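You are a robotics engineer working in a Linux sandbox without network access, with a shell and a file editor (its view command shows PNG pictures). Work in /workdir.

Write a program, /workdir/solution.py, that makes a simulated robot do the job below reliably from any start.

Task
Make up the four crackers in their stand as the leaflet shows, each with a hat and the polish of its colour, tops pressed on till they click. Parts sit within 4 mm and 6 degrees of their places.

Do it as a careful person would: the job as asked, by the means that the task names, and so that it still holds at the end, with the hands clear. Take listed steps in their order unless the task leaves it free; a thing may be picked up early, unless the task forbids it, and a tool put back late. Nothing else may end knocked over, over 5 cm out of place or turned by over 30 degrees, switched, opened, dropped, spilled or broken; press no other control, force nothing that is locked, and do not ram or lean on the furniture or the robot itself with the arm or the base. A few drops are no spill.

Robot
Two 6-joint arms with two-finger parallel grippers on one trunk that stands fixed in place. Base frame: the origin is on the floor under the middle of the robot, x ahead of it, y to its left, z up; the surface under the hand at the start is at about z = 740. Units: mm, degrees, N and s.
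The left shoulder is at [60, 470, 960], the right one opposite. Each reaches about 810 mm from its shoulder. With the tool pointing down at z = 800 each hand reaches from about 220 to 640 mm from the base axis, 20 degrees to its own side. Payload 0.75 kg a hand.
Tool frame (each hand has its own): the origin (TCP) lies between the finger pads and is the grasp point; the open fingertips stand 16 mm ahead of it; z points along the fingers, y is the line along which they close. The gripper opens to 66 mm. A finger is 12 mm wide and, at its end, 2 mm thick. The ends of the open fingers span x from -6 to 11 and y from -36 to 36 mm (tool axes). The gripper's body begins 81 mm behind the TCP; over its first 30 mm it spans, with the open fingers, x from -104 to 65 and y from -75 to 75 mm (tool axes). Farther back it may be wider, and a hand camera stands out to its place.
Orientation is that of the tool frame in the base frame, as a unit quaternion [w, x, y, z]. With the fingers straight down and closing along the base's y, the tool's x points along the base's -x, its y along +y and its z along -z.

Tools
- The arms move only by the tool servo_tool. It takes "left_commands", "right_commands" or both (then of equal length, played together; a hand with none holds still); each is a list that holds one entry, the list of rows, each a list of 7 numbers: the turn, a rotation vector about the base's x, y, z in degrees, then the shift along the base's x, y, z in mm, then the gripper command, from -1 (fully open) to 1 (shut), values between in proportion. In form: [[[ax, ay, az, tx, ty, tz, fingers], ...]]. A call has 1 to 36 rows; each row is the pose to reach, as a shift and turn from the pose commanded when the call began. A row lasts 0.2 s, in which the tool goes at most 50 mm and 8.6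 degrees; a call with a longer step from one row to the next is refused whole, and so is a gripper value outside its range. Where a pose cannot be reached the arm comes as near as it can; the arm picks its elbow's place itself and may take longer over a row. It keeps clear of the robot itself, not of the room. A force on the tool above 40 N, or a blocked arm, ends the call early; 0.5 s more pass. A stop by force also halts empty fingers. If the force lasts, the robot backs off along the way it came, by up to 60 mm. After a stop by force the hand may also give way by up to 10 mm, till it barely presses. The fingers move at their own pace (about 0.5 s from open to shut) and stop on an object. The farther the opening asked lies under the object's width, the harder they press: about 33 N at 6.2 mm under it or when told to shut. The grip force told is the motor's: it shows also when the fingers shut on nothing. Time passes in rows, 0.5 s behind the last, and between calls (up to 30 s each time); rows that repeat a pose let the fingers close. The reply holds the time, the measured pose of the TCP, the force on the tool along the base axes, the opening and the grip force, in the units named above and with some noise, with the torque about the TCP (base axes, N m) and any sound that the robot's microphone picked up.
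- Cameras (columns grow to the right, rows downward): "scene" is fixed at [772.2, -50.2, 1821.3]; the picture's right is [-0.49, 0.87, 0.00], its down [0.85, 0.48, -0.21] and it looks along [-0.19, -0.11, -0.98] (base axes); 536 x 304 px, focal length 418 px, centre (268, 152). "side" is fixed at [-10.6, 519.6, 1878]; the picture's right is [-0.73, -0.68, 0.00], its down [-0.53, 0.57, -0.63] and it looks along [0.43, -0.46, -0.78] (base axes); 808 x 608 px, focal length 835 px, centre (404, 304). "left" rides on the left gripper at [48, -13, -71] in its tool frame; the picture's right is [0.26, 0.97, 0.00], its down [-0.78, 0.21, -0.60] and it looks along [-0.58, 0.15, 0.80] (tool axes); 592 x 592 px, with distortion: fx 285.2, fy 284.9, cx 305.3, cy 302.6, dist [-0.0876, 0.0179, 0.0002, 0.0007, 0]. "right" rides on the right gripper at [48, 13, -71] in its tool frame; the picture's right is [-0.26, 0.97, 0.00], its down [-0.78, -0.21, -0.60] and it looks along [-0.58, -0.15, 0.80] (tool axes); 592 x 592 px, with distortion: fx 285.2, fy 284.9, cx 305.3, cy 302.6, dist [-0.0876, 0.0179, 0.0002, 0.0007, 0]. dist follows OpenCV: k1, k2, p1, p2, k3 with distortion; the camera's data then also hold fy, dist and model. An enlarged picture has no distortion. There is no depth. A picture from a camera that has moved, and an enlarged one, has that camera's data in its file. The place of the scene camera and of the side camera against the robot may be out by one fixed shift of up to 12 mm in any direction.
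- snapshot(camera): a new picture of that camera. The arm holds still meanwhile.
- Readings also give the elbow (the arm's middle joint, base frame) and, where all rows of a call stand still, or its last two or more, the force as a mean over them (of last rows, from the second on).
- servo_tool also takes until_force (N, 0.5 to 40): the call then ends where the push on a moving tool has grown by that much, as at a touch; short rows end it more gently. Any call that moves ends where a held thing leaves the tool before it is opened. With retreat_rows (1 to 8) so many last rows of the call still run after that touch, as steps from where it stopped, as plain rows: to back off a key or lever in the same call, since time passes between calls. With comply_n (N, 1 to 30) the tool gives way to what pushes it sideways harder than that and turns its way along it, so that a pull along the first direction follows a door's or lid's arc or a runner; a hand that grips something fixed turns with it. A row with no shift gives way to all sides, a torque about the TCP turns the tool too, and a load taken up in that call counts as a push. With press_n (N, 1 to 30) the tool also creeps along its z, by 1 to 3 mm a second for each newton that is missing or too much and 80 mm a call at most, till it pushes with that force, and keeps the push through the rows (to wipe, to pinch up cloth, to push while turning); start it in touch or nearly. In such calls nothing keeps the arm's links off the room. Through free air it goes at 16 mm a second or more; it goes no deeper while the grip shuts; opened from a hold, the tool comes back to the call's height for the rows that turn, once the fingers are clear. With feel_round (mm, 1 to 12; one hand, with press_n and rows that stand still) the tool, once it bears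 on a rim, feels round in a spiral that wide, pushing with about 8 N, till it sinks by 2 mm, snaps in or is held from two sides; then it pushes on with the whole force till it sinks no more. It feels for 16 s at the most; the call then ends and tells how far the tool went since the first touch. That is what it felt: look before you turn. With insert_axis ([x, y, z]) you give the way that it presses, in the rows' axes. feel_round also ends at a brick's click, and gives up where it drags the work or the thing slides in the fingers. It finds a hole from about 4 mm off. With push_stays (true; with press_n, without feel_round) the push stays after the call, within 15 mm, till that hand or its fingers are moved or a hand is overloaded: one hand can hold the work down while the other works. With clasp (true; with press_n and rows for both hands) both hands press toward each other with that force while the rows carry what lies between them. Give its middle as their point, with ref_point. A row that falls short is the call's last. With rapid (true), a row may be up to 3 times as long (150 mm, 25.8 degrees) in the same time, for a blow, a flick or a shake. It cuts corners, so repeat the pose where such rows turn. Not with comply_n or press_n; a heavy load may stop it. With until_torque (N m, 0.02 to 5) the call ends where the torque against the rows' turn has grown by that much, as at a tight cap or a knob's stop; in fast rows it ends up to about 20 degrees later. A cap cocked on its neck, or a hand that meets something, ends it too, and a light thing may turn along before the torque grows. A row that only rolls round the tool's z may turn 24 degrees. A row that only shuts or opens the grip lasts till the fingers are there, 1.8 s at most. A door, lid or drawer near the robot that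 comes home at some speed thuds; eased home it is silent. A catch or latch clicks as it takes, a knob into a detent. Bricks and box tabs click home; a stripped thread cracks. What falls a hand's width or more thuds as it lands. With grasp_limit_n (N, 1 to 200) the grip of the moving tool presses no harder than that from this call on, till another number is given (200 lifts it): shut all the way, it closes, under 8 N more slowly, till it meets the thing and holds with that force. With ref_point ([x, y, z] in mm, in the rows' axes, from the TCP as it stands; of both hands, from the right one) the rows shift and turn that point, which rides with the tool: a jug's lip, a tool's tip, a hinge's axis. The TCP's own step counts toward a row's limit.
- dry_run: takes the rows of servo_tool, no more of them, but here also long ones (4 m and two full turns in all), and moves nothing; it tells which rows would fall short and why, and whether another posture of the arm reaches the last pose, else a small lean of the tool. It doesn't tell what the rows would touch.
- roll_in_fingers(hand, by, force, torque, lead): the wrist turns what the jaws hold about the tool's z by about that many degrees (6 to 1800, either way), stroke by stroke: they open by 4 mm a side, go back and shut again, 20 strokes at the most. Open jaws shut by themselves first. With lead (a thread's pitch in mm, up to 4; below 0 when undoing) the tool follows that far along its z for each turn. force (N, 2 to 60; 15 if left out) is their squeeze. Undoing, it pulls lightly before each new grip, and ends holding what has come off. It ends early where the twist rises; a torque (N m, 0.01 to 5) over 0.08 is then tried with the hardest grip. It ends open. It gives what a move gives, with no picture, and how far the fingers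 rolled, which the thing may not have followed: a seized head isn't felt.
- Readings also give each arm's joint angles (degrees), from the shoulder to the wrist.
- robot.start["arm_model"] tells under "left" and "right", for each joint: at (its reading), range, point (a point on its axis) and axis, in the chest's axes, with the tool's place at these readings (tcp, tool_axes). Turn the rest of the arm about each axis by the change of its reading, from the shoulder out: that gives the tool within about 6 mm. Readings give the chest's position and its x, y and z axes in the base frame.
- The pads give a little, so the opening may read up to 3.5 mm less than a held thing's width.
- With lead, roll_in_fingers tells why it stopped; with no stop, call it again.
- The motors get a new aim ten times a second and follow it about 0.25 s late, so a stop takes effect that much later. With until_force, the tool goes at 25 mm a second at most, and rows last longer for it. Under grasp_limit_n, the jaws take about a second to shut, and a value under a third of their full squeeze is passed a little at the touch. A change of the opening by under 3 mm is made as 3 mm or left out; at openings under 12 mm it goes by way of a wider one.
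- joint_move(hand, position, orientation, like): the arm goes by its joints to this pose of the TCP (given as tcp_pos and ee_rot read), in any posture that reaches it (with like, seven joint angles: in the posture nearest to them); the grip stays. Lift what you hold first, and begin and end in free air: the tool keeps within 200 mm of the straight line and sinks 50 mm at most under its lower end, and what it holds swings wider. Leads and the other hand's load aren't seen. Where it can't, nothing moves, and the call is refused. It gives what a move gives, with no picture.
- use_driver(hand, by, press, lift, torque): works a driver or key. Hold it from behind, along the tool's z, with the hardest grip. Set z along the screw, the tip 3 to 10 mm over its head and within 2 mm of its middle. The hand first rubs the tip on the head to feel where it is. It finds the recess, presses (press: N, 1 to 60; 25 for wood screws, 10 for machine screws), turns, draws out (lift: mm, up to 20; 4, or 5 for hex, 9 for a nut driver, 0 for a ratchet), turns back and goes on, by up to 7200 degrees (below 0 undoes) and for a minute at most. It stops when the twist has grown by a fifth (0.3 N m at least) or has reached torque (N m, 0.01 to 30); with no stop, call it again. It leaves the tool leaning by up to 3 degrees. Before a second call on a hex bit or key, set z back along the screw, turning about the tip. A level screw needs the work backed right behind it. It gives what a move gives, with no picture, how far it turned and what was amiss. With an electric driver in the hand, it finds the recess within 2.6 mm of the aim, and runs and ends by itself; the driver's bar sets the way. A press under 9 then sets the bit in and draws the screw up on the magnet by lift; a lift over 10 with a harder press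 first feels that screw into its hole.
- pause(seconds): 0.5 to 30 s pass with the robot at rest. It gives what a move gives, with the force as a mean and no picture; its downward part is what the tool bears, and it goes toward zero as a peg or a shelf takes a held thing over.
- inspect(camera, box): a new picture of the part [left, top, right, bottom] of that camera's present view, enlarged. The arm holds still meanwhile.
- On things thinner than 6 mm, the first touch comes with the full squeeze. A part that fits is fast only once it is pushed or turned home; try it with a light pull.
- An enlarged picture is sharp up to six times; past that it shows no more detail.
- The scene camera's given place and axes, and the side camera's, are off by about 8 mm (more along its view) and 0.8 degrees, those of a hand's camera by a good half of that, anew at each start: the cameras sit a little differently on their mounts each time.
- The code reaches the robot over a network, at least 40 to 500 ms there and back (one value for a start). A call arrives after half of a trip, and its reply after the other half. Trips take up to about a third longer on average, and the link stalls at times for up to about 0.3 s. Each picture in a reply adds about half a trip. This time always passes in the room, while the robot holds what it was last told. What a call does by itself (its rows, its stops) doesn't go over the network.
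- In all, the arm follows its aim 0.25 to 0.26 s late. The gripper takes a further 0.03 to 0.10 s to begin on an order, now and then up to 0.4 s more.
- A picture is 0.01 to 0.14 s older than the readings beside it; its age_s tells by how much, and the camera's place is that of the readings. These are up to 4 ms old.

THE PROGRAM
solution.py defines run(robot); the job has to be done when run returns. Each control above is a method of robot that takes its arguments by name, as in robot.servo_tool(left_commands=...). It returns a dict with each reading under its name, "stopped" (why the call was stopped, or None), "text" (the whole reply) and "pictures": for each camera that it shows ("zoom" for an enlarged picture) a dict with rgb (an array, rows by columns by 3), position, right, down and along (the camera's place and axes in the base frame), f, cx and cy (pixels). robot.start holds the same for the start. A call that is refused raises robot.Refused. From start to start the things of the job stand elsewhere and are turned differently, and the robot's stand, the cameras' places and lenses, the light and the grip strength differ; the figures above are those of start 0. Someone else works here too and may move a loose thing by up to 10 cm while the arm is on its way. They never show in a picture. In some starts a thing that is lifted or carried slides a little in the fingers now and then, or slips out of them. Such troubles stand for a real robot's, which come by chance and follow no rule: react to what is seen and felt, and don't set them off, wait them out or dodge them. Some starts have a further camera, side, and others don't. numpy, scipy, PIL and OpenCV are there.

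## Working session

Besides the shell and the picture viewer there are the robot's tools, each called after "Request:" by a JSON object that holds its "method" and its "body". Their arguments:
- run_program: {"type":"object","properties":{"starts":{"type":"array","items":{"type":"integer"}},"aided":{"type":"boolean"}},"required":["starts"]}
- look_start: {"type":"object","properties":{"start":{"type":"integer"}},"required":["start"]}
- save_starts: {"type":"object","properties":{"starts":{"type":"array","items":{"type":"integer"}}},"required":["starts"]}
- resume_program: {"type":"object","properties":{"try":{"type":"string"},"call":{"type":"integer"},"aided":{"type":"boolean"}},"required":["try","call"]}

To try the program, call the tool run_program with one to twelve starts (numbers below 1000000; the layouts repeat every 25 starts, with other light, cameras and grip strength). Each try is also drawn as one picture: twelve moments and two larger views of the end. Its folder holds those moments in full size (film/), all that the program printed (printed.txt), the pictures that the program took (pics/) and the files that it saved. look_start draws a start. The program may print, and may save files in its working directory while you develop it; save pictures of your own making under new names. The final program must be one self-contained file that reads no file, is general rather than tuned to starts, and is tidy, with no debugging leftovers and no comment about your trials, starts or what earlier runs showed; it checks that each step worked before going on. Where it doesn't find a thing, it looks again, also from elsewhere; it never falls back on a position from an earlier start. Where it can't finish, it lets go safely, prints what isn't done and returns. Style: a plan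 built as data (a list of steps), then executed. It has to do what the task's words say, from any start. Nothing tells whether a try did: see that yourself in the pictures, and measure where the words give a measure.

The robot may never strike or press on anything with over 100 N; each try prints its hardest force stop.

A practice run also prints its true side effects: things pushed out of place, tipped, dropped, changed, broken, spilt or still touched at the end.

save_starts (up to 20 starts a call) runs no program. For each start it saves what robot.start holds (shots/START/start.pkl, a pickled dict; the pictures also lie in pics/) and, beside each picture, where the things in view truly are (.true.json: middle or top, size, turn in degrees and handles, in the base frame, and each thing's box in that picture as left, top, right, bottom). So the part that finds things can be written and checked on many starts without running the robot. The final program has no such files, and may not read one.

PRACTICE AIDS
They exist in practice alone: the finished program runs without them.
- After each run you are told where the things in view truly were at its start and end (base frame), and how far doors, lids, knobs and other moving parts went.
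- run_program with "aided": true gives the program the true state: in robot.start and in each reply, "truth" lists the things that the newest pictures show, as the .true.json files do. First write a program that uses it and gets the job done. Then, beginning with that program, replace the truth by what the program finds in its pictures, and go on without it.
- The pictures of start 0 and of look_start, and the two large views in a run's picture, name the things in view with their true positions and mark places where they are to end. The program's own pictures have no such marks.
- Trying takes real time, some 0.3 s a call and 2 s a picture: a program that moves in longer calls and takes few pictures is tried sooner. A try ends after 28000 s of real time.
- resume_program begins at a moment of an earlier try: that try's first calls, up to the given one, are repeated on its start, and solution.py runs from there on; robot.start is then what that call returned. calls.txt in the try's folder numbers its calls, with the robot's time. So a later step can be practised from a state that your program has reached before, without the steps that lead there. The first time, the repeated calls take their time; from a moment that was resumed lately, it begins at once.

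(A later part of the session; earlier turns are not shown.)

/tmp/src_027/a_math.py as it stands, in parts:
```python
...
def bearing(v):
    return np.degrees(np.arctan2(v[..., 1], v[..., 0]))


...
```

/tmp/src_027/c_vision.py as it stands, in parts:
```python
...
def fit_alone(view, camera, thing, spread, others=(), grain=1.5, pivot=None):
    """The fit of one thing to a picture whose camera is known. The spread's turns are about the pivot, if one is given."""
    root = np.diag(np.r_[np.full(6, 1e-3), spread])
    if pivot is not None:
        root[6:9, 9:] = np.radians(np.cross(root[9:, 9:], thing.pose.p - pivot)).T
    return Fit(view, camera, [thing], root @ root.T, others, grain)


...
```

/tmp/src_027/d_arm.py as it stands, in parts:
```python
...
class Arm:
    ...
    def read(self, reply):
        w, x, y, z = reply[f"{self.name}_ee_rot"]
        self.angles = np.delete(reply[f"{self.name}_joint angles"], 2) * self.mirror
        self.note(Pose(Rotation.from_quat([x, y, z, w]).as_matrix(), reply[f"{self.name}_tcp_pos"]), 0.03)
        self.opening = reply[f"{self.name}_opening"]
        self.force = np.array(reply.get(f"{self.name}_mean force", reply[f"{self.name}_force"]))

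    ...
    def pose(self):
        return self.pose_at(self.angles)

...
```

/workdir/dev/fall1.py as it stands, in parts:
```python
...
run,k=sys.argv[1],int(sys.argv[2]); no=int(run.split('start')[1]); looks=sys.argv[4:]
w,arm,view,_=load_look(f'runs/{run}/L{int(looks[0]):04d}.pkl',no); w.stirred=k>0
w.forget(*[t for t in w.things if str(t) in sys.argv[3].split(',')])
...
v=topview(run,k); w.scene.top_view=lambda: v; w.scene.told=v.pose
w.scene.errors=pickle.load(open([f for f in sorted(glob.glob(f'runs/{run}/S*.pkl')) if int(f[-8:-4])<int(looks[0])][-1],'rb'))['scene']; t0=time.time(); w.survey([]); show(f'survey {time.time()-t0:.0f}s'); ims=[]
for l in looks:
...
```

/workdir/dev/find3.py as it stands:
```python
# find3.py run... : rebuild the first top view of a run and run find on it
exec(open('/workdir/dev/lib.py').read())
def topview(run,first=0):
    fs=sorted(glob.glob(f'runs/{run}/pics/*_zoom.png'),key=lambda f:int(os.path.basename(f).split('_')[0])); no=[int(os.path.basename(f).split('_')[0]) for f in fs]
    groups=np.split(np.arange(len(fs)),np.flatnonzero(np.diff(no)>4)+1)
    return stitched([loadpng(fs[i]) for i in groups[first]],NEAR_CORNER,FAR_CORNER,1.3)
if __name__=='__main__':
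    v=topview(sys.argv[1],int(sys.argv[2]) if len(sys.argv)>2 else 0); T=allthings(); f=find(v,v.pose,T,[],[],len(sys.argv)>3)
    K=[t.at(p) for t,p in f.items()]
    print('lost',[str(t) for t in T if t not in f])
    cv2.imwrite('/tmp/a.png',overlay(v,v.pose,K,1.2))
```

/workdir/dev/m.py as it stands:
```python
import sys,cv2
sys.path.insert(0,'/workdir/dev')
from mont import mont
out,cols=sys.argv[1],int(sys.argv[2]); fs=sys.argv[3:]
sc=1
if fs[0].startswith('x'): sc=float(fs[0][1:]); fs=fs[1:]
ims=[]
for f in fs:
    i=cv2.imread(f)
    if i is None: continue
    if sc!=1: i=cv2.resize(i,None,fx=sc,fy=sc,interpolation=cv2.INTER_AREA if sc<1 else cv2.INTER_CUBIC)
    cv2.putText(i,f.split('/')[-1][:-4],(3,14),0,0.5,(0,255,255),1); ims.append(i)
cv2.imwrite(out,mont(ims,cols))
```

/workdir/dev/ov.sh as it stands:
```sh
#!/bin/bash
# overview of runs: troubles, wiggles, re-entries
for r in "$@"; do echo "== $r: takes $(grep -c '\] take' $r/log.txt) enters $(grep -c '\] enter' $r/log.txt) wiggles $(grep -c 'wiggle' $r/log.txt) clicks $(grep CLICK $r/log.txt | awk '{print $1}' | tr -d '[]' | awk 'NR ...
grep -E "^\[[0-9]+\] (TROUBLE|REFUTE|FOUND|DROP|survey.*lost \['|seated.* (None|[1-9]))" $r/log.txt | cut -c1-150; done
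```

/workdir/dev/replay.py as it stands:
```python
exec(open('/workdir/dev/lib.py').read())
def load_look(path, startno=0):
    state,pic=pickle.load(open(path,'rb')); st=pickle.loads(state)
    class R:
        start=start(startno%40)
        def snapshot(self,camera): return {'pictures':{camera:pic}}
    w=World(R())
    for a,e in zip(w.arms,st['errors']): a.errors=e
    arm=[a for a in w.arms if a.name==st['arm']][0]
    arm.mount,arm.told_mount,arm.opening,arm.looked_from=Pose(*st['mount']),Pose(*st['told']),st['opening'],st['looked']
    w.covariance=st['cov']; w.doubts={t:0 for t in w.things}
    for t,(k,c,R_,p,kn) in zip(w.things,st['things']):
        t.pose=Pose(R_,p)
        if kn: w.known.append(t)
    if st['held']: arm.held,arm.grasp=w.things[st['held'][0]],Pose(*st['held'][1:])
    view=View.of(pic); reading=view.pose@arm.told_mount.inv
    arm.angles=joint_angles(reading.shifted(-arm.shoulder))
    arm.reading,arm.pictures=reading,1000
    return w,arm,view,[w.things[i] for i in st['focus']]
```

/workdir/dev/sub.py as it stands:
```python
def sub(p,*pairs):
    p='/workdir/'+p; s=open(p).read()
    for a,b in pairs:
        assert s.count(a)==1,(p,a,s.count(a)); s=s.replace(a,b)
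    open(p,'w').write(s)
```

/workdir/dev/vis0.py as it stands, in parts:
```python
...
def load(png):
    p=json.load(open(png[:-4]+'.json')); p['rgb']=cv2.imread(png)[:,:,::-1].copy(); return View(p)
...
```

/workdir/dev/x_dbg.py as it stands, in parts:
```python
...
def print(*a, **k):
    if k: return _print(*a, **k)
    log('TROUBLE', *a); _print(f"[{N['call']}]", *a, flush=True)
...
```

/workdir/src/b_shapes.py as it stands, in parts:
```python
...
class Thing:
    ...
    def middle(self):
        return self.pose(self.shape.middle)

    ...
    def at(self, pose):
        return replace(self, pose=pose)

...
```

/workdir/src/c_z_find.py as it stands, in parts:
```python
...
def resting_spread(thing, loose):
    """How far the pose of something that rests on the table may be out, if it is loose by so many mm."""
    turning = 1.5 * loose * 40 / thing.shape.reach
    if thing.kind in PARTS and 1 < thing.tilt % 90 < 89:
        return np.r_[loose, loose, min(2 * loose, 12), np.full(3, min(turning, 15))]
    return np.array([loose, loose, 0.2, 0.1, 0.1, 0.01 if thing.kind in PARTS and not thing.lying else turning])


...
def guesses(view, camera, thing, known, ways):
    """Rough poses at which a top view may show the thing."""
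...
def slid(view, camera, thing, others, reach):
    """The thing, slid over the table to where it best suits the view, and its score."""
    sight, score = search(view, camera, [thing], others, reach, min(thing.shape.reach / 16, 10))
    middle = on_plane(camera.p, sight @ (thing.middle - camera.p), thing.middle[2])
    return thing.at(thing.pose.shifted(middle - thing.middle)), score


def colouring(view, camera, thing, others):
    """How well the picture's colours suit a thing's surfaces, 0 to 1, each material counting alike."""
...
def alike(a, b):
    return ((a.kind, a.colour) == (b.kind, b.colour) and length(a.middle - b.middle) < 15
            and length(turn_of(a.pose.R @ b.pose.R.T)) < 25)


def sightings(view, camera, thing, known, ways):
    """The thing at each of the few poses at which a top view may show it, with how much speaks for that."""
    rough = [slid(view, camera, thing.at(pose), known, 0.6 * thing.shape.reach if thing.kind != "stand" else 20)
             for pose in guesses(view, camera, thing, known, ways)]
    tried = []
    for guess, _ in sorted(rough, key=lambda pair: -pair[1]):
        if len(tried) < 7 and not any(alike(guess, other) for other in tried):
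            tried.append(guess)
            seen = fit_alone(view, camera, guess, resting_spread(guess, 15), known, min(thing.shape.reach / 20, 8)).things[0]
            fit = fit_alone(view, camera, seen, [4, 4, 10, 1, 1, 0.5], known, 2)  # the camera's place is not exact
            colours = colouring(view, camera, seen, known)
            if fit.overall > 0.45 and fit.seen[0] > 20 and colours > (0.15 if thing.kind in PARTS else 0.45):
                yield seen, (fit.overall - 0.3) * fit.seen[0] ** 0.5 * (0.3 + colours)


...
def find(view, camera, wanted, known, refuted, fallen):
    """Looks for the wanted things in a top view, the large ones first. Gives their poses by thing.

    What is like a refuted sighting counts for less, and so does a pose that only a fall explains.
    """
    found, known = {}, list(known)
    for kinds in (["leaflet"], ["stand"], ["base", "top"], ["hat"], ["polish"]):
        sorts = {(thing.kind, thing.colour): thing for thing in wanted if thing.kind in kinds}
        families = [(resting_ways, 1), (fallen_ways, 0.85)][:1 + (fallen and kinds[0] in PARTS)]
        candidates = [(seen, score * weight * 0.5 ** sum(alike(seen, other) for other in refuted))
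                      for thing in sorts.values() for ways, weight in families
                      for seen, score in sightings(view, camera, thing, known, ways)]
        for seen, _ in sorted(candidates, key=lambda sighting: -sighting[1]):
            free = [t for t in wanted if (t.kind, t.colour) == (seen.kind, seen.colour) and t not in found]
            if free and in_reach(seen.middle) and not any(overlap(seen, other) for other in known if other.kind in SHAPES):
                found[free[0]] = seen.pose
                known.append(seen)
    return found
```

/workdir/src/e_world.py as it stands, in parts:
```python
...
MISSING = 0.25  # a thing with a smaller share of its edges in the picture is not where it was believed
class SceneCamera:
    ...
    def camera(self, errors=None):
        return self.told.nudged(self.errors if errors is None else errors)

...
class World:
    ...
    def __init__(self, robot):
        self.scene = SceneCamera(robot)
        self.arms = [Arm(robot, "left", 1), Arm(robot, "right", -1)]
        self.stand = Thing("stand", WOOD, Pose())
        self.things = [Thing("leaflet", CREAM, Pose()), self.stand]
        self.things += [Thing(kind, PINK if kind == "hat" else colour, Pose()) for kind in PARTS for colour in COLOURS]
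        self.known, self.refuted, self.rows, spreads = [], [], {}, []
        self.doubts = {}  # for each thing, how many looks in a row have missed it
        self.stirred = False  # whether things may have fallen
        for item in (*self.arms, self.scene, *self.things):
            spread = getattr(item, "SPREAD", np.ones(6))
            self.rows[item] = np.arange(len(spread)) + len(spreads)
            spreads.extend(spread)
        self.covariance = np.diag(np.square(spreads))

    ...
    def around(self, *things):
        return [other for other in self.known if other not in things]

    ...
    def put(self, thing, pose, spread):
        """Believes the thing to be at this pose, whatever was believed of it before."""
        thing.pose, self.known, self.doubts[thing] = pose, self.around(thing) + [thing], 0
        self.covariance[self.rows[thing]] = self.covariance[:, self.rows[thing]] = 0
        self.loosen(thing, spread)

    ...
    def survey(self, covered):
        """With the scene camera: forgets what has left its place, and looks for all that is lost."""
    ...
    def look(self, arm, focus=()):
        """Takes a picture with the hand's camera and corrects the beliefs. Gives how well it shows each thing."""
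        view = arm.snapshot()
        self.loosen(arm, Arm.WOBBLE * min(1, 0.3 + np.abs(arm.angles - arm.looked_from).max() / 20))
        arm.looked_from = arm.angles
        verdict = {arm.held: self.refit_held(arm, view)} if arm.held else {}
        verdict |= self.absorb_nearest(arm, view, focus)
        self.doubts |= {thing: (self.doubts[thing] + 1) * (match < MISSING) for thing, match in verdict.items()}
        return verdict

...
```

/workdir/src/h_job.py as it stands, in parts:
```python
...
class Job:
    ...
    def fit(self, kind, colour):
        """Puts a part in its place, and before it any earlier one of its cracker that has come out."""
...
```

View /tmp/a.png

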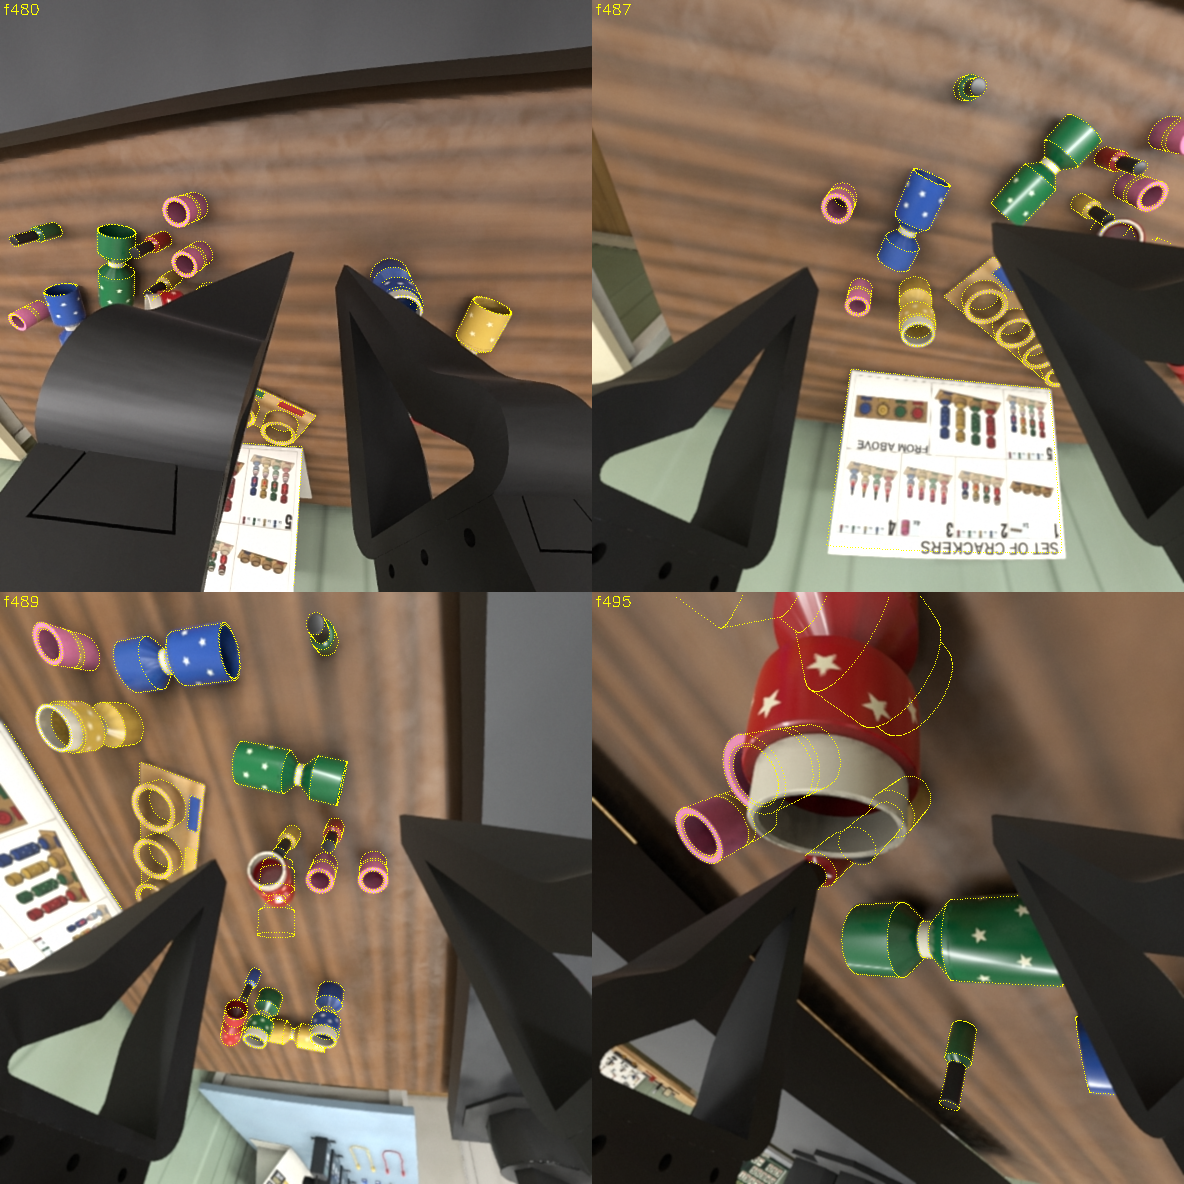

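```bash
cd /workdir; cat > /tmp/t.py <<'EOF'
__name__='x'
exec(open('/workdir/dev/find3.py').read()); exec(open('/workdir/dev/replay.py').read())
fit_mount=lambda v,m,o:(m,1)
w,arm,view,_=load_look(f'runs/027_start104/L0478.pkl',104)
v=topview('027_start104',16); w.scene.told=v.pose
w.scene.errors=pickle.load(open('runs/027_start104/S0450.pkl','rb'))['scene']; cam=w.scene.camera()
th=[t for t in w.things if str(t)=='red base'][0]; known=[t for t in w.known if t is not th]
for ways in (resting_ways,fallen_ways):
    rough=sorted([slid(v,cam,th.at(p),known,0.6*th.shape.reach) for p in guesses(v,cam,th,known,ways)],key=lambda x:-x[1]); print(len(rough))
    tried=[]
    for g,s in rough:
        if len(tried)<16 and not any(alike(g,o) for o in tried):
            tried.append(g)
            seen=fit_alone(v,cam,g,resting_spread(g,15),known,min(th.shape.reach/20,8)).things[0]; fit=fit_alone(v,cam,seen,[4,4,10,1,1,.5],known,2); c=colouring(v,cam,seen,known)
            print(f"{s:.2f} {g.middle.round()} tilt {g.tilt:.0f} az {bearing(g.pose.axis):.0f} -> {seen.middle.round()} tilt {seen.tilt:.0f} az {bearing(seen.pose.axis):.0f} q {fit.overall:.2f} match {fit.match[0]:.2f} n {fit.seen[0]} col {c:.2f} score {(fit.overall-.3)*fit.seen[0]**.5*(.3+c):.1f}")
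EOF
python /tmp/t.py
```

```text
75
0.43 [410. -16. 791.] tilt 0 az 0 -> [412. -17. 791.] tilt 0 az 24 q 0.33 match 0.22 n 238 col 0.43 score 0.4
0.33 [398. -45. 764.] tilt 90 az -120 -> [398. -48. 764.] tilt 90 az -115 q 0.47 match 0.25 n 186 col 0.71 score 2.3
0.26 [382. -14. 764.] tilt 90 az 165 -> [382. -11. 764.] tilt 90 az 162 q 0.28 match 0.10 n 179 col 0.60 score -0.2
0.25 [383. -74. 791.] tilt 0 az 0 -> [387. -74. 791.] tilt 0 az 8 q 0.41 match 0.34 n 239 col 0.61 score 1.5
0.23 [387. -34. 764.] tilt 90 az -150 -> [385. -33. 764.] tilt 90 az -152 q 0.28 match 0.09 n 185 col 0.43 score -0.2
0.23 [413. -50. 764.] tilt 90 az -90 -> [413. -48. 764.] tilt 90 az -87 q 0.25 match 0.07 n 186 col 0.59 score -0.6
0.22 [390. -52. 764.] tilt 90 az -15 -> [390. -49. 764.] tilt 90 az -7 q 0.27 match 0.10 n 230 col 0.37 score -0.3
0.22 [395. -23. 764.] tilt 90 az 15 -> [391. -24. 764.] tilt 90 az 15 q 0.29 match 0.11 n 234 col 0.40 score -0.1
0.21 [400. -38. 764.] tilt 90 az 60 -> [403. -37. 764.] tilt 90 az 65 q 0.38 match 0.13 n 237 col 0.55 score 1.1
0.21 [405. -58. 764.] tilt 90 az -150 -> [406. -56. 764.] tilt 90 az -148 q 0.24 match 0.10 n 189 col 0.51 score -0.7
0.21 [ 370. -120.  764.] tilt 90 az 75 -> [ 371. -119.  764.] tilt 90 az 77 q 0.22 match 0.15 n 216 col 0.40 score -0.8
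0.21 [421. -48. 764.] tilt 90 az -60 -> [419. -50. 764.] tilt 90 az -68 q 0.20 match 0.05 n 185 col 0.51 score -1.1
0.21 [402. -14. 764.] tilt 90 az -30 -> [399. -12. 764.] tilt 90 az -26 q 0.25 match 0.06 n 237 col 0.37 score -0.5
0.20 [418. -34. 764.] tilt 90 az 120 -> [418. -36. 764.] tilt 90 az 120 q 0.18 match 0.04 n 237 col 0.43 score -1.3
0.20 [ 354. -110.  764.] tilt 90 az 45 -> [ 356. -112.  764.] tilt 90 az 50 q 0.21 match 0.13 n 216 col 0.38 score -0.9
0.19 [415. -28. 764.] tilt 90 az 150 -> [414. -25. 764.] tilt 90 az 145 q 0.14 match 0.04 n 169 col 0.54 score -1.8
273
0.66 [410. -16. 791.] tilt 180 az -90 -> [412. -19. 791.] tilt 180 az 150 q 0.58 match 0.40 n 123 col 0.77 score 3.3
0.55 [404. -34. 796.] tilt 158 az 78 -> [407. -33. 804.] tilt 150 az 69 q 0.54 match 0.30 n 156 col 0.51 score 2.4
0.53 [408. -24. 796.] tilt 158 az -114 -> [409. -26. 789.] tilt 162 az -121 q 0.62 match 0.39 n 123 col 0.79 score 3.9
0.51 [408. -19. 796.] tilt 22 az 54 -> [413. -19. 795.] tilt 17 az 57 q 0.36 match 0.23 n 239 col 0.41 score 0.6
0.49 [408. -19. 796.] tilt 158 az -138 -> [410. -24. 787.] tilt 164 az -125 q 0.67 match 0.41 n 122 col 0.79 score 4.5
0.48 [406. -26. 796.] tilt 158 az 54 -> [407. -29. 790.] tilt 163 az 70 q 0.51 match 0.26 n 141 col 0.48 score 2.0
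0.46 [411. -31. 796.] tilt 158 az 102 -> [409. -31. 795.] tilt 160 az 88 q 0.46 match 0.26 n 142 col 0.42 score 1.3
0.41 [398. -49. 793.] tilt 45 az -114 -> [399. -47. 781.] tilt 46 az -112 q 0.83 match 0.76 n 247 col 0.87 score 9.8
0.41 [401. -26. 796.] tilt 158 az 30 -> [399. -24. 795.] tilt 161 az 24 q 0.37 match 0.15 n 142 col 0.33 score 0.5
0.40 [403. -40. 793.] tilt 135 az -114 -> [403. -39. 785.] tilt 141 az -119 q 0.52 match 0.28 n 141 col 0.80 score 2.8
0.40 [411. -26. 796.] tilt 158 az 126 -> [411. -27. 795.] tilt 166 az 105 q 0.51 match 0.24 n 136 col 0.39 score 1.7
0.39 [401. -21. 796.] tilt 158 az 6 -> [399. -23. 797.] tilt 160 az 19 q 0.39 match 0.16 n 141 col 0.31 score 0.6
0.37 [393. -59. 791.] tilt 180 az -90 -> [391. -64. 791.] tilt 180 az 154 q 0.57 match 0.39 n 123 col 0.42 score 2.1
0.37 [411. -31. 796.] tilt 158 az -90 -> [408. -33. 795.] tilt 152 az -113 q 0.55 match 0.25 n 136 col 0.62 score 2.6
0.37 [411. -20. 796.] tilt 158 az -162 -> [413. -17. 794.] tilt 172 az -143 q 0.83 match 0.71 n 94 col 0.83 score 5.8
0.36 [398. -14. 796.] tilt 158 az -18 -> [400. -16. 797.] tilt 158 az -21 q 0.36 match 0.21 n 141 col 0.28 score 0.4
```

```bash
cd /workdir; cat > /tmp/e.py <<'EOF'
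from sub import sub
sub('src/c_z_find.py',
('if len(tried) < 7 and not any','if len(tried) < max(7, len(rough) / 12) and not any'),
('''            seen = fit_alone(view, camera, guess, resting_spread(guess, 15), known, min(thing.shape.reach / 20, 8)).things[0]
''','''            spread = np.minimum(resting_spread(guess, 15), [15, 15, 2, 30, 30, 30])  # one view hardly tells the height
            seen = fit_alone(view, camera, guess, spread, known, min(thing.shape.reach / 20, 8), guess.middle).things[0]
'''))
EOF
PYTHONPATH=dev python /tmp/e.py; python dev/fall1.py 027_start104 16 "red base,gold polish" 478 480 482 484 487 489 491 493 495; python dev/m.py /tmp/a.png 2 /tmp/f482.png /tmp/f487.png /tmp/f489.png /tmp/f495.png
```

```text
survey 16s lost ['green base', 'gold polish'] | red base [399. -47. 780.] tilt 46 d0
478 3s lost ['green base'] | red base [399. -46. 791.] tilt 45 d0 | gold polish [376. -78. 762.] tilt 74 d0
480 2s lost ['green base'] | red base [399. -46. 791.] tilt 45 d0 | gold polish [376. -78. 762.] tilt 74 d1
482 3s lost ['green base'] | red base [399. -46. 791.] tilt 45 d0 | gold polish [376. -78. 762.] tilt 74 d1
484 4s lost ['green base'] | red base [399. -46. 791.] tilt 45 d0 | gold polish [376. -78. 762.] tilt 74 d1
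487 5s lost ['green base'] | red base [400. -46. 791.] tilt 45 d0 | gold polish [374. -88. 773.] tilt 0 d0
489 5s lost ['green base'] | red base [400. -46. 791.] tilt 45 d0 | gold polish [374. -88. 773.] tilt 0 d0
491 1s lost ['green base'] | red base [399. -46. 791.] tilt 45 d0 | gold polish [374. -88. 773.] tilt 0 d0
493 4s lost ['green base'] | red base [399. -46. 791.] tilt 45 d0 | gold polish [374. -88. 773.] tilt 0 d0
495 3s lost ['green base'] | red base [400. -45. 791.] tilt 46 d0 | gold polish [374. -88. 773.] tilt 0 d1
```

View /tmp/a.png

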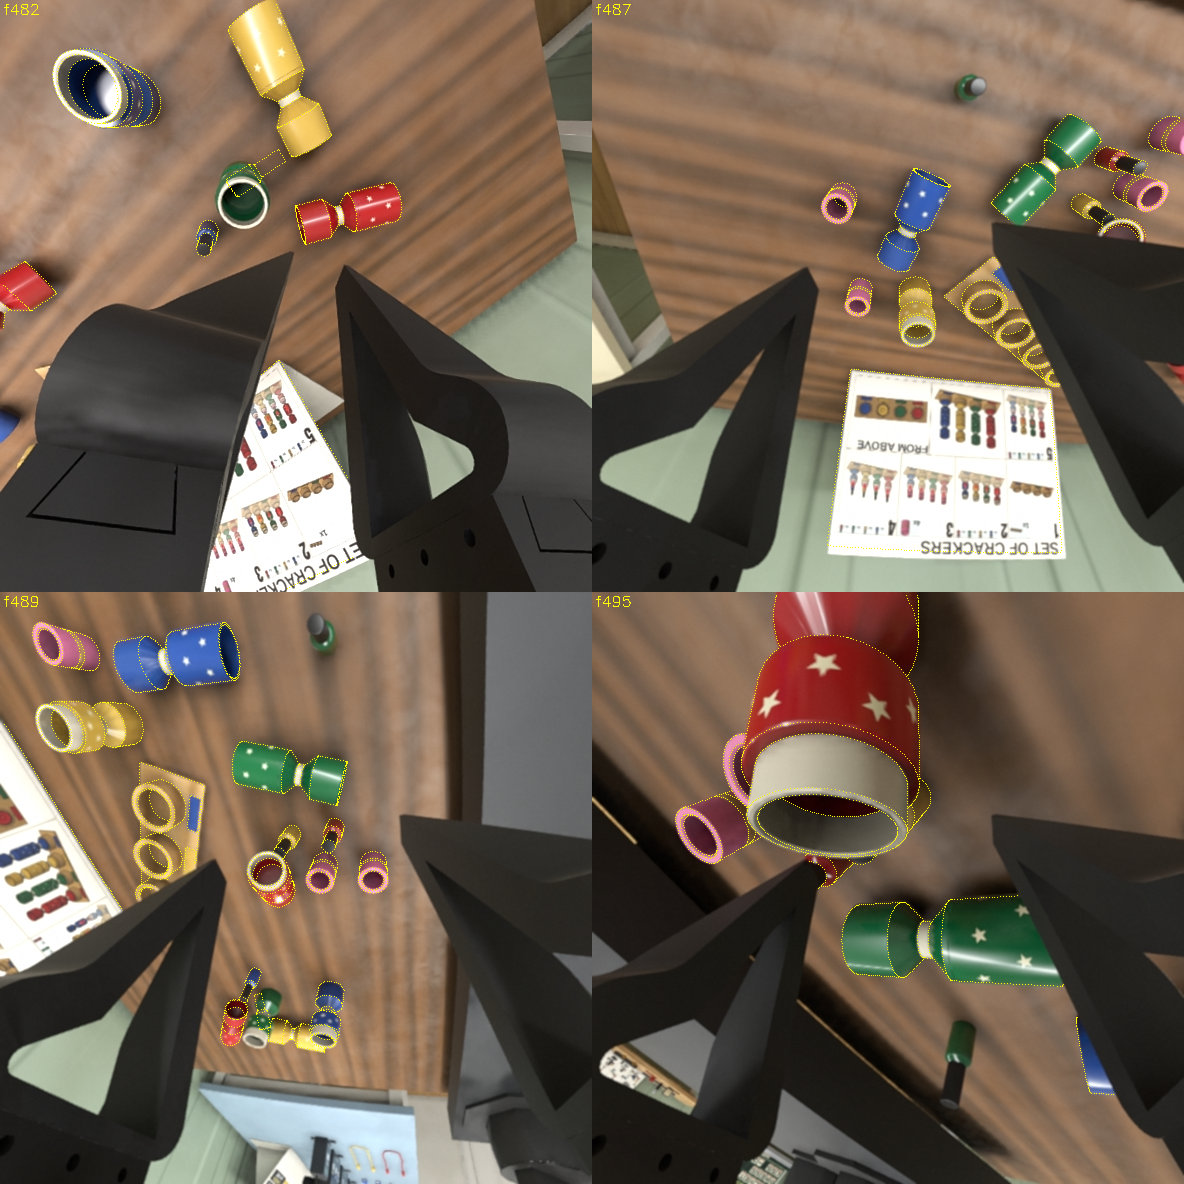

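```bash
cd /workdir; cat > /tmp/e.py <<'EOF'
from sub import sub
sub('src/e_world.py',
("self.around(thing) + [thing], 0\n","self.around(thing) + [thing], 1\n"),
("# for each thing, how many looks in a row have missed it","# how many looks in a row have missed each thing; a new belief starts with one"))
sub('dev/fall1.py',("w.stirred=k>0","w.stirred=int(looks[0])>100; w.doubts={t:1 for t in w.things}"),
("w.scene.errors=pickle.load(open([f for f in sorted(glob.glob(f'runs/{run}/S*.pkl')) if int(f[-8:-4])<int(looks[0])][-1],'rb'))['scene']; t0",
 "S=[f for f in sorted(glob.glob(f'runs/{run}/S*.pkl')) if int(f[-8:-4])<int(looks[0])]\nif S: w.scene.errors=pickle.load(open(S[-1],'rb'))['scene']\nt0"),
("w.survey([]);","S and w.survey([]);"))
EOF
PYTHONPATH=dev python /tmp/e.py; ls runs/027_start104/L00[12]*.pkl | sed 's/.*L00//' | tr '\n' ' '; python dev/fall1.py 027_start104 0 "green base" 11 13 15 17 20 22 24 26 | cut -c1-200 &
python dev/find4.py 025_start101 025_start107 025_start109 025_start117 026_start105 026_start108 026_start113 | cut -c1-250; wait
```

```text
11.pkl 13.pkl 15.pkl 17.pkl 20.pkl 22.pkl 24.pkl 26.pkl survey 0s lost ['green base']
11 3s lost ['green polish'] | green base [510. 237. 791.] tilt 0 d1
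13 2s lost ['green polish'] | green base [509. 236. 791.] tilt 0 d1
15 1s lost ['green polish'] | green base [509. 236. 791.] tilt 0 d0
17 1s lost ['green polish'] | green base [509. 236. 791.] tilt 0 d0
20 4s lost [] | green base [509. 236. 791.] tilt 0 d0
22 0s lost [] | green base [509. 236. 791.] tilt 0 d0
24 1s lost [] | green base [509. 236. 791.] tilt 0 d0
26 0s lost [] | green base [509. 236. 791.] tilt 0 d0
025_start101 21s lost [] wrong [] | lea 11.3 bad 3.1/0.0 | sta 21.5 bad 0.0/0.0 | bas 7.1 bad 0.0/4.8 | hat 4.3 bad 1.3/0.0 | pol 1.6 bad 0.0/0.0 | top 8.7 bad 4.7/4.3
025_start107 24s lost [] wrong [] | lea 12.3 bad 0.0/0.0 | sta 19.6 bad 0.0/0.0 | bas 5.8 bad 0.0/4.5 | hat 4.2 bad 1.1/0.0 | pol 1.4 bad 0.0/0.0 | top 10.2 bad 4.9/2.8
025_start109 22s lost [] wrong [] | lea 11.5 bad 0.0/0.0 | sta 21.3 bad 0.0/0.0 | bas 6.4 bad 0.0/6.1 | hat 4.7 bad 1.0/0.0 | pol 3.4 bad 0.0/0.0 | top 10.5 bad 5.1/3.5
025_start117 23s lost [] wrong [] | lea 11.8 bad 2.8/0.0 | sta 20.6 bad 0.0/0.0 | bas 7.9 bad 0.0/4.9 | hat 4.1 bad 1.0/0.0 | pol 2.1 bad 2.7/0.0 | top 8.9 bad 4.7/3.7
026_start105 20s lost ['green polish'] wrong [] | lea 10.5 bad 0.0/0.0 | sta 19.0 bad 0.0/0.0 | bas 4.5 bad 0.0/5.6 | hat 3.5 bad 1.2/0.0 | pol 1.0 bad 0.0/0.0 | top 8.4 bad 4.0/3.3
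026_start108 22s lost ['green base', 'green polish'] wrong [] | lea 15.3 bad 0.0/0.0 | sta 21.3 bad 0.0/0.0 | bas 4.6 bad 0.0/5.8 | hat 3.6 bad 0.0/0.0 | pol 1.6 bad 0.0/0.0 | top 9.2 bad 5.1/2.5
026_start113 19s lost [] wrong [] | lea 10.5 bad 0.0/0.0 | sta 16.8 bad 0.0/0.0 | bas 5.7 bad 0.0/6.0 | hat 4.6 bad 1.2/0.0 | pol 1.6 bad 0.7/0.0 | top 8.5 bad 4.7/2.9
```

```bash
cd /workdir; cat > /tmp/e.py <<'EOF'
from sub import sub
sub('src/e_world.py',
("""        self.doubts |= {thing: (self.doubts[thing] + 1) * (match < MISSING) for thing, match in verdict.items()}
""","""        if verdict and np.median(list(verdict.values())) > MISSING:
            self.doubts |= {thing: (self.doubts[thing] + 1) * (match < MISSING) for thing, match in verdict.items()}
"""))
sub('src/c_z_find.py',("score * weight * 0.5 **","score * weight * 0.7 **"))
EOF
PYTHONPATH=dev python /tmp/e.py; dev/build.sh dev/x_dbg.py
```

```text
(no output)
```

Request:
{"method": "run_program", "body": {"starts": [111,112,114,115,116,118]}}

```text
start 111: the program ran to its end; ended at 1039 s after 541 calls; force stops 0; side effects: none; picture: runs/028_start111/film.png
truly, at the start (base frame, mm): cracker stand middle [618.0, -83.0, 757.0], turned -111.0 degrees; red cracker base middle [463.0, -195.0, 791.0], turned 58.0 degrees; rolled paper hat middle [415.0, 98.0, 764.0], turned 88.0 degrees; red nail polish middle [472.0, 88.0, 773.0], turned 68.0 degrees; green cracker base middle [551.0, 217.0, 791.0], turned 94.0 degrees; rolled paper hat middle [653.0, 209.0, 764.0], turned -12.0 degrees; green nail polish middle [609.0, 158.0, 773.0], turned -88.0 degrees; gold cracker base middle [649.0, -305.0, 791.0], turned 64.0 degrees; rolled paper hat middle [360.0, -271.0,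 764.0], turned -43.0 degrees; gold nail polish middle [437.0, -279.0, 773.0], turned 121.0 degrees; blue cracker base middle [434.0, 15.0, 791.0], turned -97.0 degrees; rolled paper hat middle [646.0, -391.0, 764.0], turned -81.0 degrees; blue nail polish middle [547.0, 139.0, 773.0], turned 167.0 degrees; red cracker top middle [439.0, 359.0, 764.0], turned 110.0 degrees; green cracker top middle [512.0, -472.0, 764.0], turned 12.0 degrees; gold cracker top middle [402.0, 200.0, 764.0], turned -109.0 degrees
truly, at the end (base frame, mm): cracker stand middle [618.0, -83.0, 757.0], turned -111.0 degrees; red cracker base middle [668.0, 27.0, 799.0], turned 144.0 degrees; rolled paper hat middle [582.0, -199.0, 838.0], turned 5.0 degrees; red nail polish middle [669.0, 26.0, 847.0], turned 46.0 degrees; green cracker base middle [640.0, -49.0, 799.0], turned 55.0 degrees; rolled paper hat middle [668.0, 26.0, 838.0], turned 9.0 degrees; green nail polish middle [641.0, -50.0, 847.0], turned -175.0 degrees; gold cracker base middle [611.0, -124.0, 799.0], turned 23.0 degrees; rolled paper hat middle [611.0, -124.0, 838.0], turned -127.0 degrees; gold nail polish middle [611.0, -125.0, 847.0], turned 56.0 degrees; blue cracker base middle [583.0, -199.0, 799.0], turned -107.0 degrees; rolled paper hat middle [640.0, -50.0, 838.0], turned -139.0 degrees; blue nail polish middle [581.0, -200.0, 847.0], turned 157.0 degrees; red cracker top middle [668.0, 27.0, 895.0], turned 122.0 degrees; green cracker top middle [640.0, -49.0, 895.0], turned 176.0 degrees; gold cracker top middle [611.0, -124.0, 895.0], turned -34.0 degrees

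start 112: the program ran to its end; ended at 843 s after 477 calls; force stops 0; side effects: none; picture: runs/028_start112/film.png
truly, at the start (base frame, mm): cracker stand middle [554.0, -74.0, 757.0], turned -85.0 degrees; red cracker base middle [372.0, -449.0, 791.0], turned -14.0 degrees; rolled paper hat middle [310.0, 150.0, 764.0], turned -15.0 degrees; red nail polish middle [582.0, 276.0, 773.0], turned 140.0 degrees; green cracker base middle [722.0, 223.0, 791.0], turned -97.0 degrees; rolled paper hat middle [430.0, -42.0, 764.0], turned 53.0 degrees; green nail polish middle [584.0, -278.0, 773.0], turned 146.0 degrees; gold cracker base middle [684.0, -248.0, 791.0], turned -70.0 degrees; rolled paper hat middle [364.0, 64.0, 764.0], turned 89.0 degrees; gold nail polish middle [438.0, -187.0, 773.0], turned 93.0 degrees; blue cracker base middle [589.0, 144.0, 791.0], turned -129.0 degrees; rolled paper hat middle [744.0, -322.0, 764.0], turned -55.0 degrees; blue nail polish middle [446.0, 107.0, 773.0], turned -86.0 degrees; red cracker top middle [286.0, 242.0, 764.0], turned -24.0 degrees; green cracker top middle [489.0, -384.0, 764.0], turned -51.0 degrees; gold cracker top middle [472.0, 305.0, 764.0], turned 71.0 degrees
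truly, at the end (base frame, mm): cracker stand middle [554.0, -74.0, 757.0], turned -85.0 degrees; red cracker base middle [550.0, 46.0, 799.0], turned -110.0 degrees; rolled paper hat middle [564.0, -112.0, 838.0], turned -74.0 degrees; red nail polish middle [551.0, 45.0, 847.0], turned 89.0 degrees; green cracker base middle [558.0, -34.0, 799.0], turned -82.0 degrees; rolled paper hat middle [557.0, -33.0, 838.0], turned 88.0 degrees; green nail polish middle [556.0, -33.0, 847.0], turned 135.0 degrees; gold cracker base middle [565.0, -112.0, 799.0], turned -42.0 degrees; rolled paper hat middle [551.0, 45.0, 838.0], turned 45.0 degrees; gold nail polish middle [564.0, -113.0, 847.0], turned 10.0 degrees; blue cracker base middle [572.0, -193.0, 799.0], turned -99.0 degrees; rolled paper hat middle [571.0, -193.0, 838.0], turned -86.0 degrees; blue nail polish middle [570.0, -192.0, 847.0], turned -165.0 degrees; red cracker top middle [550.0, 46.0, 895.0], turned 92.0 degrees; green cracker top middle [558.0, -34.0, 895.0], turned 176.0 degrees; gold cracker top middle [565.0, -112.0, 895.0], turned 160.0 degrees

start 114: the program ran to its end; ended at 1050 s after 500 calls; force stops 0; side effects: none; picture: runs/028_start114/film.png
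truly, at the start (base frame, mm): cracker stand middle [533.0, -53.0, 757.0], turned -91.0 degrees; red cracker base middle [604.0, -295.0, 791.0], turned 99.0 degrees; rolled paper hat middle [408.0, 274.0, 764.0], turned -170.0 degrees; red nail polish middle [524.0, 172.0, 773.0], turned -156.0 degrees; green cracker base middle [659.0, 61.0, 791.0], turned 174.0 degrees; rolled paper hat middle [443.0, 82.0, 764.0], turned 22.0 degrees; green nail polish middle [500.0, 222.0, 773.0], turned 162.0 degrees; gold cracker base middle [536.0, -377.0, 791.0], turned 155.0 degrees; rolled paper hat middle [444.0, -58.0, 764.0], turned 159.0 degrees; gold nail polish middle [522.0, -294.0, 773.0], turned 63.0 degrees; blue cracker base middle [492.0, 281.0, 791.0], turned 91.0 degrees; rolled paper hat middle [332.0, -281.0, 764.0], turned -48.0 degrees; blue nail polish middle [447.0, 18.0, 773.0], turned -147.0 degrees; red cracker top middle [646.0, 196.0, 764.0], turned 18.0 degrees; green cracker top middle [350.0, -411.0, 764.0], turned -78.0 degrees; gold cracker top middle [330.0, 83.0, 764.0], turned -95.0 degrees
truly, at the end (base frame, mm): cracker stand middle [533.0, -53.0, 757.0], turned -91.0 degrees; red cracker base middle [542.0, 67.0, 799.0], turned 152.0 degrees; rolled paper hat middle [542.0, 67.0, 838.0], turned 95.0 degrees; red nail polish middle [542.0, 68.0, 847.0], turned 130.0 degrees; green cracker base middle [542.0, -13.0, 799.0], turned 101.0 degrees; rolled paper hat middle [540.0, -174.0, 838.0], turned -69.0 degrees; green nail polish middle [541.0, -12.0, 847.0], turned 87.0 degrees; gold cracker base middle [541.0, -94.0, 799.0], turned -172.0 degrees; rolled paper hat middle [541.0, -95.0, 838.0], turned 149.0 degrees; gold nail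 polish middle [541.0, -96.0, 847.0], turned -2.0 degrees; blue cracker base middle [539.0, -174.0, 799.0], turned 60.0 degrees; rolled paper hat middle [542.0, -13.0, 838.0], turned -92.0 degrees; blue nail polish middle [539.0, -175.0, 847.0], turned 145.0 degrees; red cracker top middle [542.0, 67.0, 895.0], turned 115.0 degrees; green cracker top middle [542.0, -13.0, 895.0], turned -173.0 degrees; gold cracker top middle [541.0, -94.0, 895.0], turned -114.0 degrees
[164] fit the hat of the green cracker: the hat is not where it was

start 115: the program ran to its end; ended at 1033 s after 616 calls; force stops 0; side effects: none; picture: runs/028_start115/film.png
truly, at the start (base frame, mm): cracker stand middle [562.0, -150.0, 757.0], turned -90.0 degrees; red cracker base middle [667.0, -119.0, 791.0], turned 16.0 degrees; rolled paper hat middle [433.0, 269.0, 764.0], turned -14.0 degrees; red nail polish middle [331.0, -26.0, 773.0], turned -65.0 degrees; green cracker base middle [662.0, 6.0, 791.0], turned -127.0 degrees; rolled paper hat middle [379.0, -137.0, 764.0], turned 60.0 degrees; green nail polish middle [309.0, 57.0, 773.0], turned -64.0 degrees; gold cracker base middle [396.0, -409.0, 791.0], turned -136.0 degrees; rolled paper hat middle [449.0, -319.0, 764.0], turned 5.0 degrees; gold nail polish middle [475.0, -183.0, 773.0], turned -112.0 degrees; blue cracker base middle [313.0, 192.0, 791.0], turned 18.0 degrees; rolled paper hat middle [370.0, -259.0, 764.0], turned 8.0 degrees; blue nail polish middle [578.0, 252.0, 773.0], turned -86.0 degrees; red cracker top middle [433.0, 19.0, 764.0], turned 71.0 degrees; green cracker top middle [581.0, -373.0, 764.0], turned -27.0 degrees; gold cracker top middle [484.0, 165.0, 764.0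], turned 20.0 degrees
truly, at the end (base frame, mm): cracker stand middle [562.0, -150.0, 757.0], turned -90.0 degrees; red cracker base middle [570.0, -30.0, 799.0], turned 1.0 degrees; rolled paper hat middle [568.0, -271.0, 838.0], turned -120.0 degrees; red nail polish middle [571.0, -31.0, 847.0], turned -47.0 degrees; green cracker base middle [569.0, -110.0, 799.0], turned -107.0 degrees; rolled paper hat middle [571.0, -31.0, 838.0], turned 85.0 degrees; green nail polish middle [567.0, -110.0, 847.0], turned -63.0 degrees; gold cracker base middle [571.0, -191.0, 799.0], turned -156.0 degrees; rolled paper hat middle [570.0, -190.0, 838.0], turned -46.0 degrees; gold nail polish middle [569.0, -189.0, 847.0], turned -103.0 degrees; blue cracker base middle [570.0, -271.0, 799.0], turned 0.0 degrees; rolled paper hat middle [568.0, -110.0, 838.0], turned -76.0 degrees; blue nail polish middle [567.0, -271.0, 847.0], turned -157.0 degrees; red cracker top middle [570.0, -30.0, 895.0], turned -114.0 degrees; green cracker top middle [569.0, -110.0, 895.0], turned -179.0 degrees; gold cracker top middle [571.0, -191.0, 895.0], turned 130.0 degrees
[307] fit the polish of the gold cracker: the right arm was stopped: stopped in row 6 (right hand): the held thing left the tool; the commanded pose is now the measured one
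[406] fit the polish of the blue cracker: blue polish does not show in its place
[440] fit the top of the red cracker: red top is not where it was

start 116: the program ran to its end; ended at 951 s after 529 calls; force stops 0; side effects: none; picture: runs/028_start116/film.png
truly, at the start (base frame, mm): cracker stand middle [568.0, -160.0, 757.0], turned -89.0 degrees; red cracker base middle [252.0, -371.0, 791.0], turned -114.0 degrees; rolled paper hat middle [206.0, 32.0, 764.0], turned -57.0 degrees; red nail polish middle [356.0, -76.0, 773.0], turned -93.0 degrees; green cracker base middle [428.0, -103.0, 791.0], turned -86.0 degrees; rolled paper hat middle [415.0, -28.0, 764.0], turned -33.0 degrees; green nail polish middle [290.0, 4.0, 773.0], turned 148.0 degrees; gold cracker base middle [651.0, -383.0, 791.0], turned -124.0 degrees; rolled paper hat middle [569.0, -530.0, 764.0], turned 99.0 degrees; gold nail polish middle [668.0, -149.0, 773.0], turned -159.0 degrees; blue cracker base middle [669.0, 24.0, 791.0], turned 134.0 degrees; rolled paper hat middle [347.0, -305.0, 764.0], turned 83.0 degrees; blue nail polish middle [662.0, -282.0, 773.0], turned -60.0 degrees; red cracker top middle [441.0, 96.0, 764.0], turned 126.0 degrees; green cracker top middle [447.0, -190.0, 764.0], turned -25.0 degrees; gold cracker top middle [589.0, 197.0, 764.0], turned -73.0 degrees
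truly, at the end (base frame, mm): cracker stand middle [568.0, -160.0, 757.0], turned -89.0 degrees; red cracker base middle [573.0, -41.0, 799.0], turned 14.0 degrees; rolled paper hat middle [576.0, -280.0, 838.0], turned -144.0 degrees; red nail polish middle [572.0, -42.0, 847.0], turned -78.0 degrees; green cracker base middle [574.0, -121.0, 799.0], turned -69.0 degrees; rolled paper hat middle [573.0, -41.0, 838.0], turned -120.0 degrees; green nail polish middle [571.0, -119.0, 847.0], turned 58.0 degrees; gold cracker base middle [576.0, -199.0, 799.0], turned -91.0 degrees; rolled paper hat middle [573.0, -120.0, 838.0], turned 63.0 degrees; gold nail polish middle [576.0, -199.0, 847.0], turned -127.0 degrees; blue cracker base middle [577.0, -280.0, 799.0], turned 46.0 degrees; rolled paper hat middle [576.0, -198.0, 838.0], turned -4.0 degrees; blue nail polish middle [575.0, -280.0, 847.0], turned -149.0 degrees; red cracker top middle [573.0, -41.0, 895.0], turned 98.0 degrees; green cracker top middle [574.0, -121.0, 895.0], turned 156.0 degrees; gold cracker top middle [576.0, -199.0, 895.0], turned 115.0 degrees
[261] fit the polish of the red cracker: the right arm was stopped: stopped in row 6 (right hand): the held thing left the tool; the commanded pose is now the measured one

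start 118: the program ran to its end; ended at 792 s after 486 calls; force stops 0; side effects: none; picture: runs/028_start118/film.png
truly, at the start (base frame, mm): cracker stand middle [561.0, -144.0, 757.0], turned -90.0 degrees; red cracker base middle [338.0, -529.0, 791.0], turned -127.0 degrees; rolled paper hat middle [400.0, -116.0, 764.0], turned -60.0 degrees; red nail polish middle [334.0, -300.0, 773.0], turned 28.0 degrees; green cracker base middle [285.0, -156.0, 791.0], turned 136.0 degrees; rolled paper hat middle [464.0, 40.0, 764.0], turned -75.0 degrees; green nail polish middle [475.0, -221.0, 773.0], turned 97.0 degrees; gold cracker base middle [377.0, -397.0, 791.0], turned 175.0 degrees; rolled paper hat middle [621.0, -534.0, 764.0], turned 110.0 degrees; gold nail polish middle [700.0, -301.0, 773.0], turned 157.0 degrees; blue cracker base middle [514.0, 258.0, 791.0], turned 117.0 degrees; rolled paper hat middle [688.0, -378.0, 764.0], turned 18.0 degrees; blue nail polish middle [661.0, -126.0, 773.0], turned -29.0 degrees; red cracker top middle [683.0, 140.0, 764.0], turned -158.0 degrees; green cracker top middle [522.0, -405.0, 764.0], turned 102.0 degrees; gold cracker top middle [375.0, 132.0, 764.0], turned -158.0 degrees
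truly, at the end (base frame, mm): cracker stand middle [560.0, -144.0, 757.0], turned -90.0 degrees; red cracker base middle [567.0, -25.0, 799.0], turned -164.0 degrees; rolled paper hat middle [566.0, -185.0, 838.0], turned -77.0 degrees; red nail polish middle [567.0, -25.0, 847.0], turned 124.0 degrees; green cracker base middle [567.0, -106.0, 799.0], turned 46.0 degrees; rolled paper hat middle [567.0, -25.0, 838.0], turned -70.0 degrees; green nail polish middle [565.0, -104.0, 847.0], turned 164.0 degrees; gold cracker base middle [566.0, -185.0, 799.0], turned 135.0 degrees; rolled paper hat middle [567.0, -265.0, 838.0], turned 21.0 degrees; gold nail polish middle [566.0, -186.0, 847.0], turned 104.0 degrees; blue cracker base middle [567.0, -264.0, 799.0], turned 28.0 degrees; rolled paper hat middle [565.0, -106.0, 838.0], turned -12.0 degrees; blue nail polish middle [567.0, -266.0, 847.0], turned -114.0 degrees; red cracker top middle [567.0, -25.0, 895.0], turned -2.0 degrees; green cracker top middle [567.0, -106.0, 895.0], turned -167.0 degrees; gold cracker top middle [566.0, -185.0, 895.0], turned -88.0 degrees
```

```bash
cd /workdir; dev/ov.sh runs/028*; grep -n "" runs/028_start115/log.txt | grep -E "^[0-9]+:\[(29[5-9]|30[0-8])\]" | cut -d: -f2- | cut -c1-210
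```

```text
== runs/028_start111: takes 21 enters 16 wiggles 5 clicks 4 [541] END t=1393
== runs/028_start112: takes 18 enters 16 wiggles 5 clicks 4 [477] END t=1173
== runs/028_start114: takes 19 enters 16 wiggles 5 clicks 4 [500] END t=1399
[164] REFUTE the hat [446.4 -64.7 763.9] tilt 0
[164] TROUBLE fit the hat of the green cracker: the hat is not where it was
[179] FOUND scene 1s the hat [402.1 -33.8 764. ] tilt 0;
== runs/028_start115: takes 22 enters 16 wiggles 7 clicks 4 [616] END t=1373
[307] TROUBLE fit the polish of the gold cracker: the right arm was stopped: stopped in row 6 (right hand): the held thing left the tool; the commande
[322] FOUND scene 6s gold polish [ 476.  -176.9  773. ] tilt 0;
[406] seated blue polish None
[406] TROUBLE fit the polish of the blue cracker: blue polish does not show in its place
[440] REFUTE red top [432.6  24.3 763.9] tilt 90
[440] TROUBLE fit the top of the red cracker: red top is not where it was
[455] FOUND scene 5s red top [384.3 -64.6 763.4] tilt 90;
== runs/028_start116: takes 20 enters 16 wiggles 2 clicks 4 [529] END t=1289
[261] TROUBLE fit the polish of the red cracker: the right arm was stopped: stopped in row 6 (right hand): the held thing left the tool; the commanded
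[276] FOUND scene 1s red polish [362.9 -74.5 773. ] tilt 0;
== runs/028_start118: takes 19 enters 16 wiggles 5 clicks 4 [486] END t=1146
[295]    move r by [ -1.3  -0.1 -39.2] miss [0.2 0.4 0. ] F [1.4 0.7 0.2] op 13.7
[296]    look r 2.3s jump [ 0.1  0.3 -0.4] grp:100 | grasp d [0. 0. 0. 0. 0. 0.] end [ 570.  -102.8  817.4]
[296]    off polish along 0.5 across 0.7 over mouth -44.3 tilt 0.1
[297]    grip 33 200 -> 32.5 ff 0.1
[298]    move r by [-27.    0.   50.7] miss [ 0.8  0.  -0.5] F [ 5.7  4.1 -0.1] op 32.5
[299]    look r 0.3s jump [ 0.5 -0.   0.5] grp:55 | grp moved [ 2.3 -0.4 -0.4] at [ 569.2 -103.8  813.3] ax [-0.4  0.1]
[299] seated green polish 0
[299] take gold polish [ 476.9 -178.   773.2] right tilt 15 bite 58 cost 0.0 to [ 572.  -182.3  817.7] t=699
[299]    route r 0.1s [ 38.  24.  89. -12.  54.  46.] [ 38.  29.  89. -12.  54.  46.]
[301]    look r 0.3s jump [ 0.3  0.1 -0.2] gop:80 | gop moved [ 0.2  0.8 -0.2] at [ 476.7 -177.3  740.2] ax [0. 0.]
[302]    move r by [  4.9  -2.2 -27.9] miss [ 0.5 -0.6  0.5] F [0.4 1.5 1.7] op 32.5
[303]    look r 0.3s jump [-0.1  0.2  0.2] gop:76 | gop moved [ 0.1 -0.3  0.2] at [ 476.6 -177.3  740.2] ax [0. 0.]
[304]    move r by [  6.8   0.4 -27.8] miss [-1.2 -0.5  1. ] F [-3.3 -1.9  2.2] op 32.5
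[305]    look r 0.3s jump [-0.3  0.1  0.1] gop:73 | gop moved [-0.2 -0.2  0.2] at [ 476.5 -177.3  740.2] ax [0. 0.]
[306]    grip 0 12 -> 13.5 ff 9.8
[307]    !! servo_tool stopped in row 6 (right hand): the held thing left the tool; the commanded pose is now the measured one {'stopped in row 6 (right hand)': 'the held thing left the tool; the commanded pose
[307] TROUBLE fit the polish of the gold cracker: the right arm was stopped: stopped in row 6 (right hand): the held thing left the tool; the commanded pose is now the measured one
[307] recover  t=712
```

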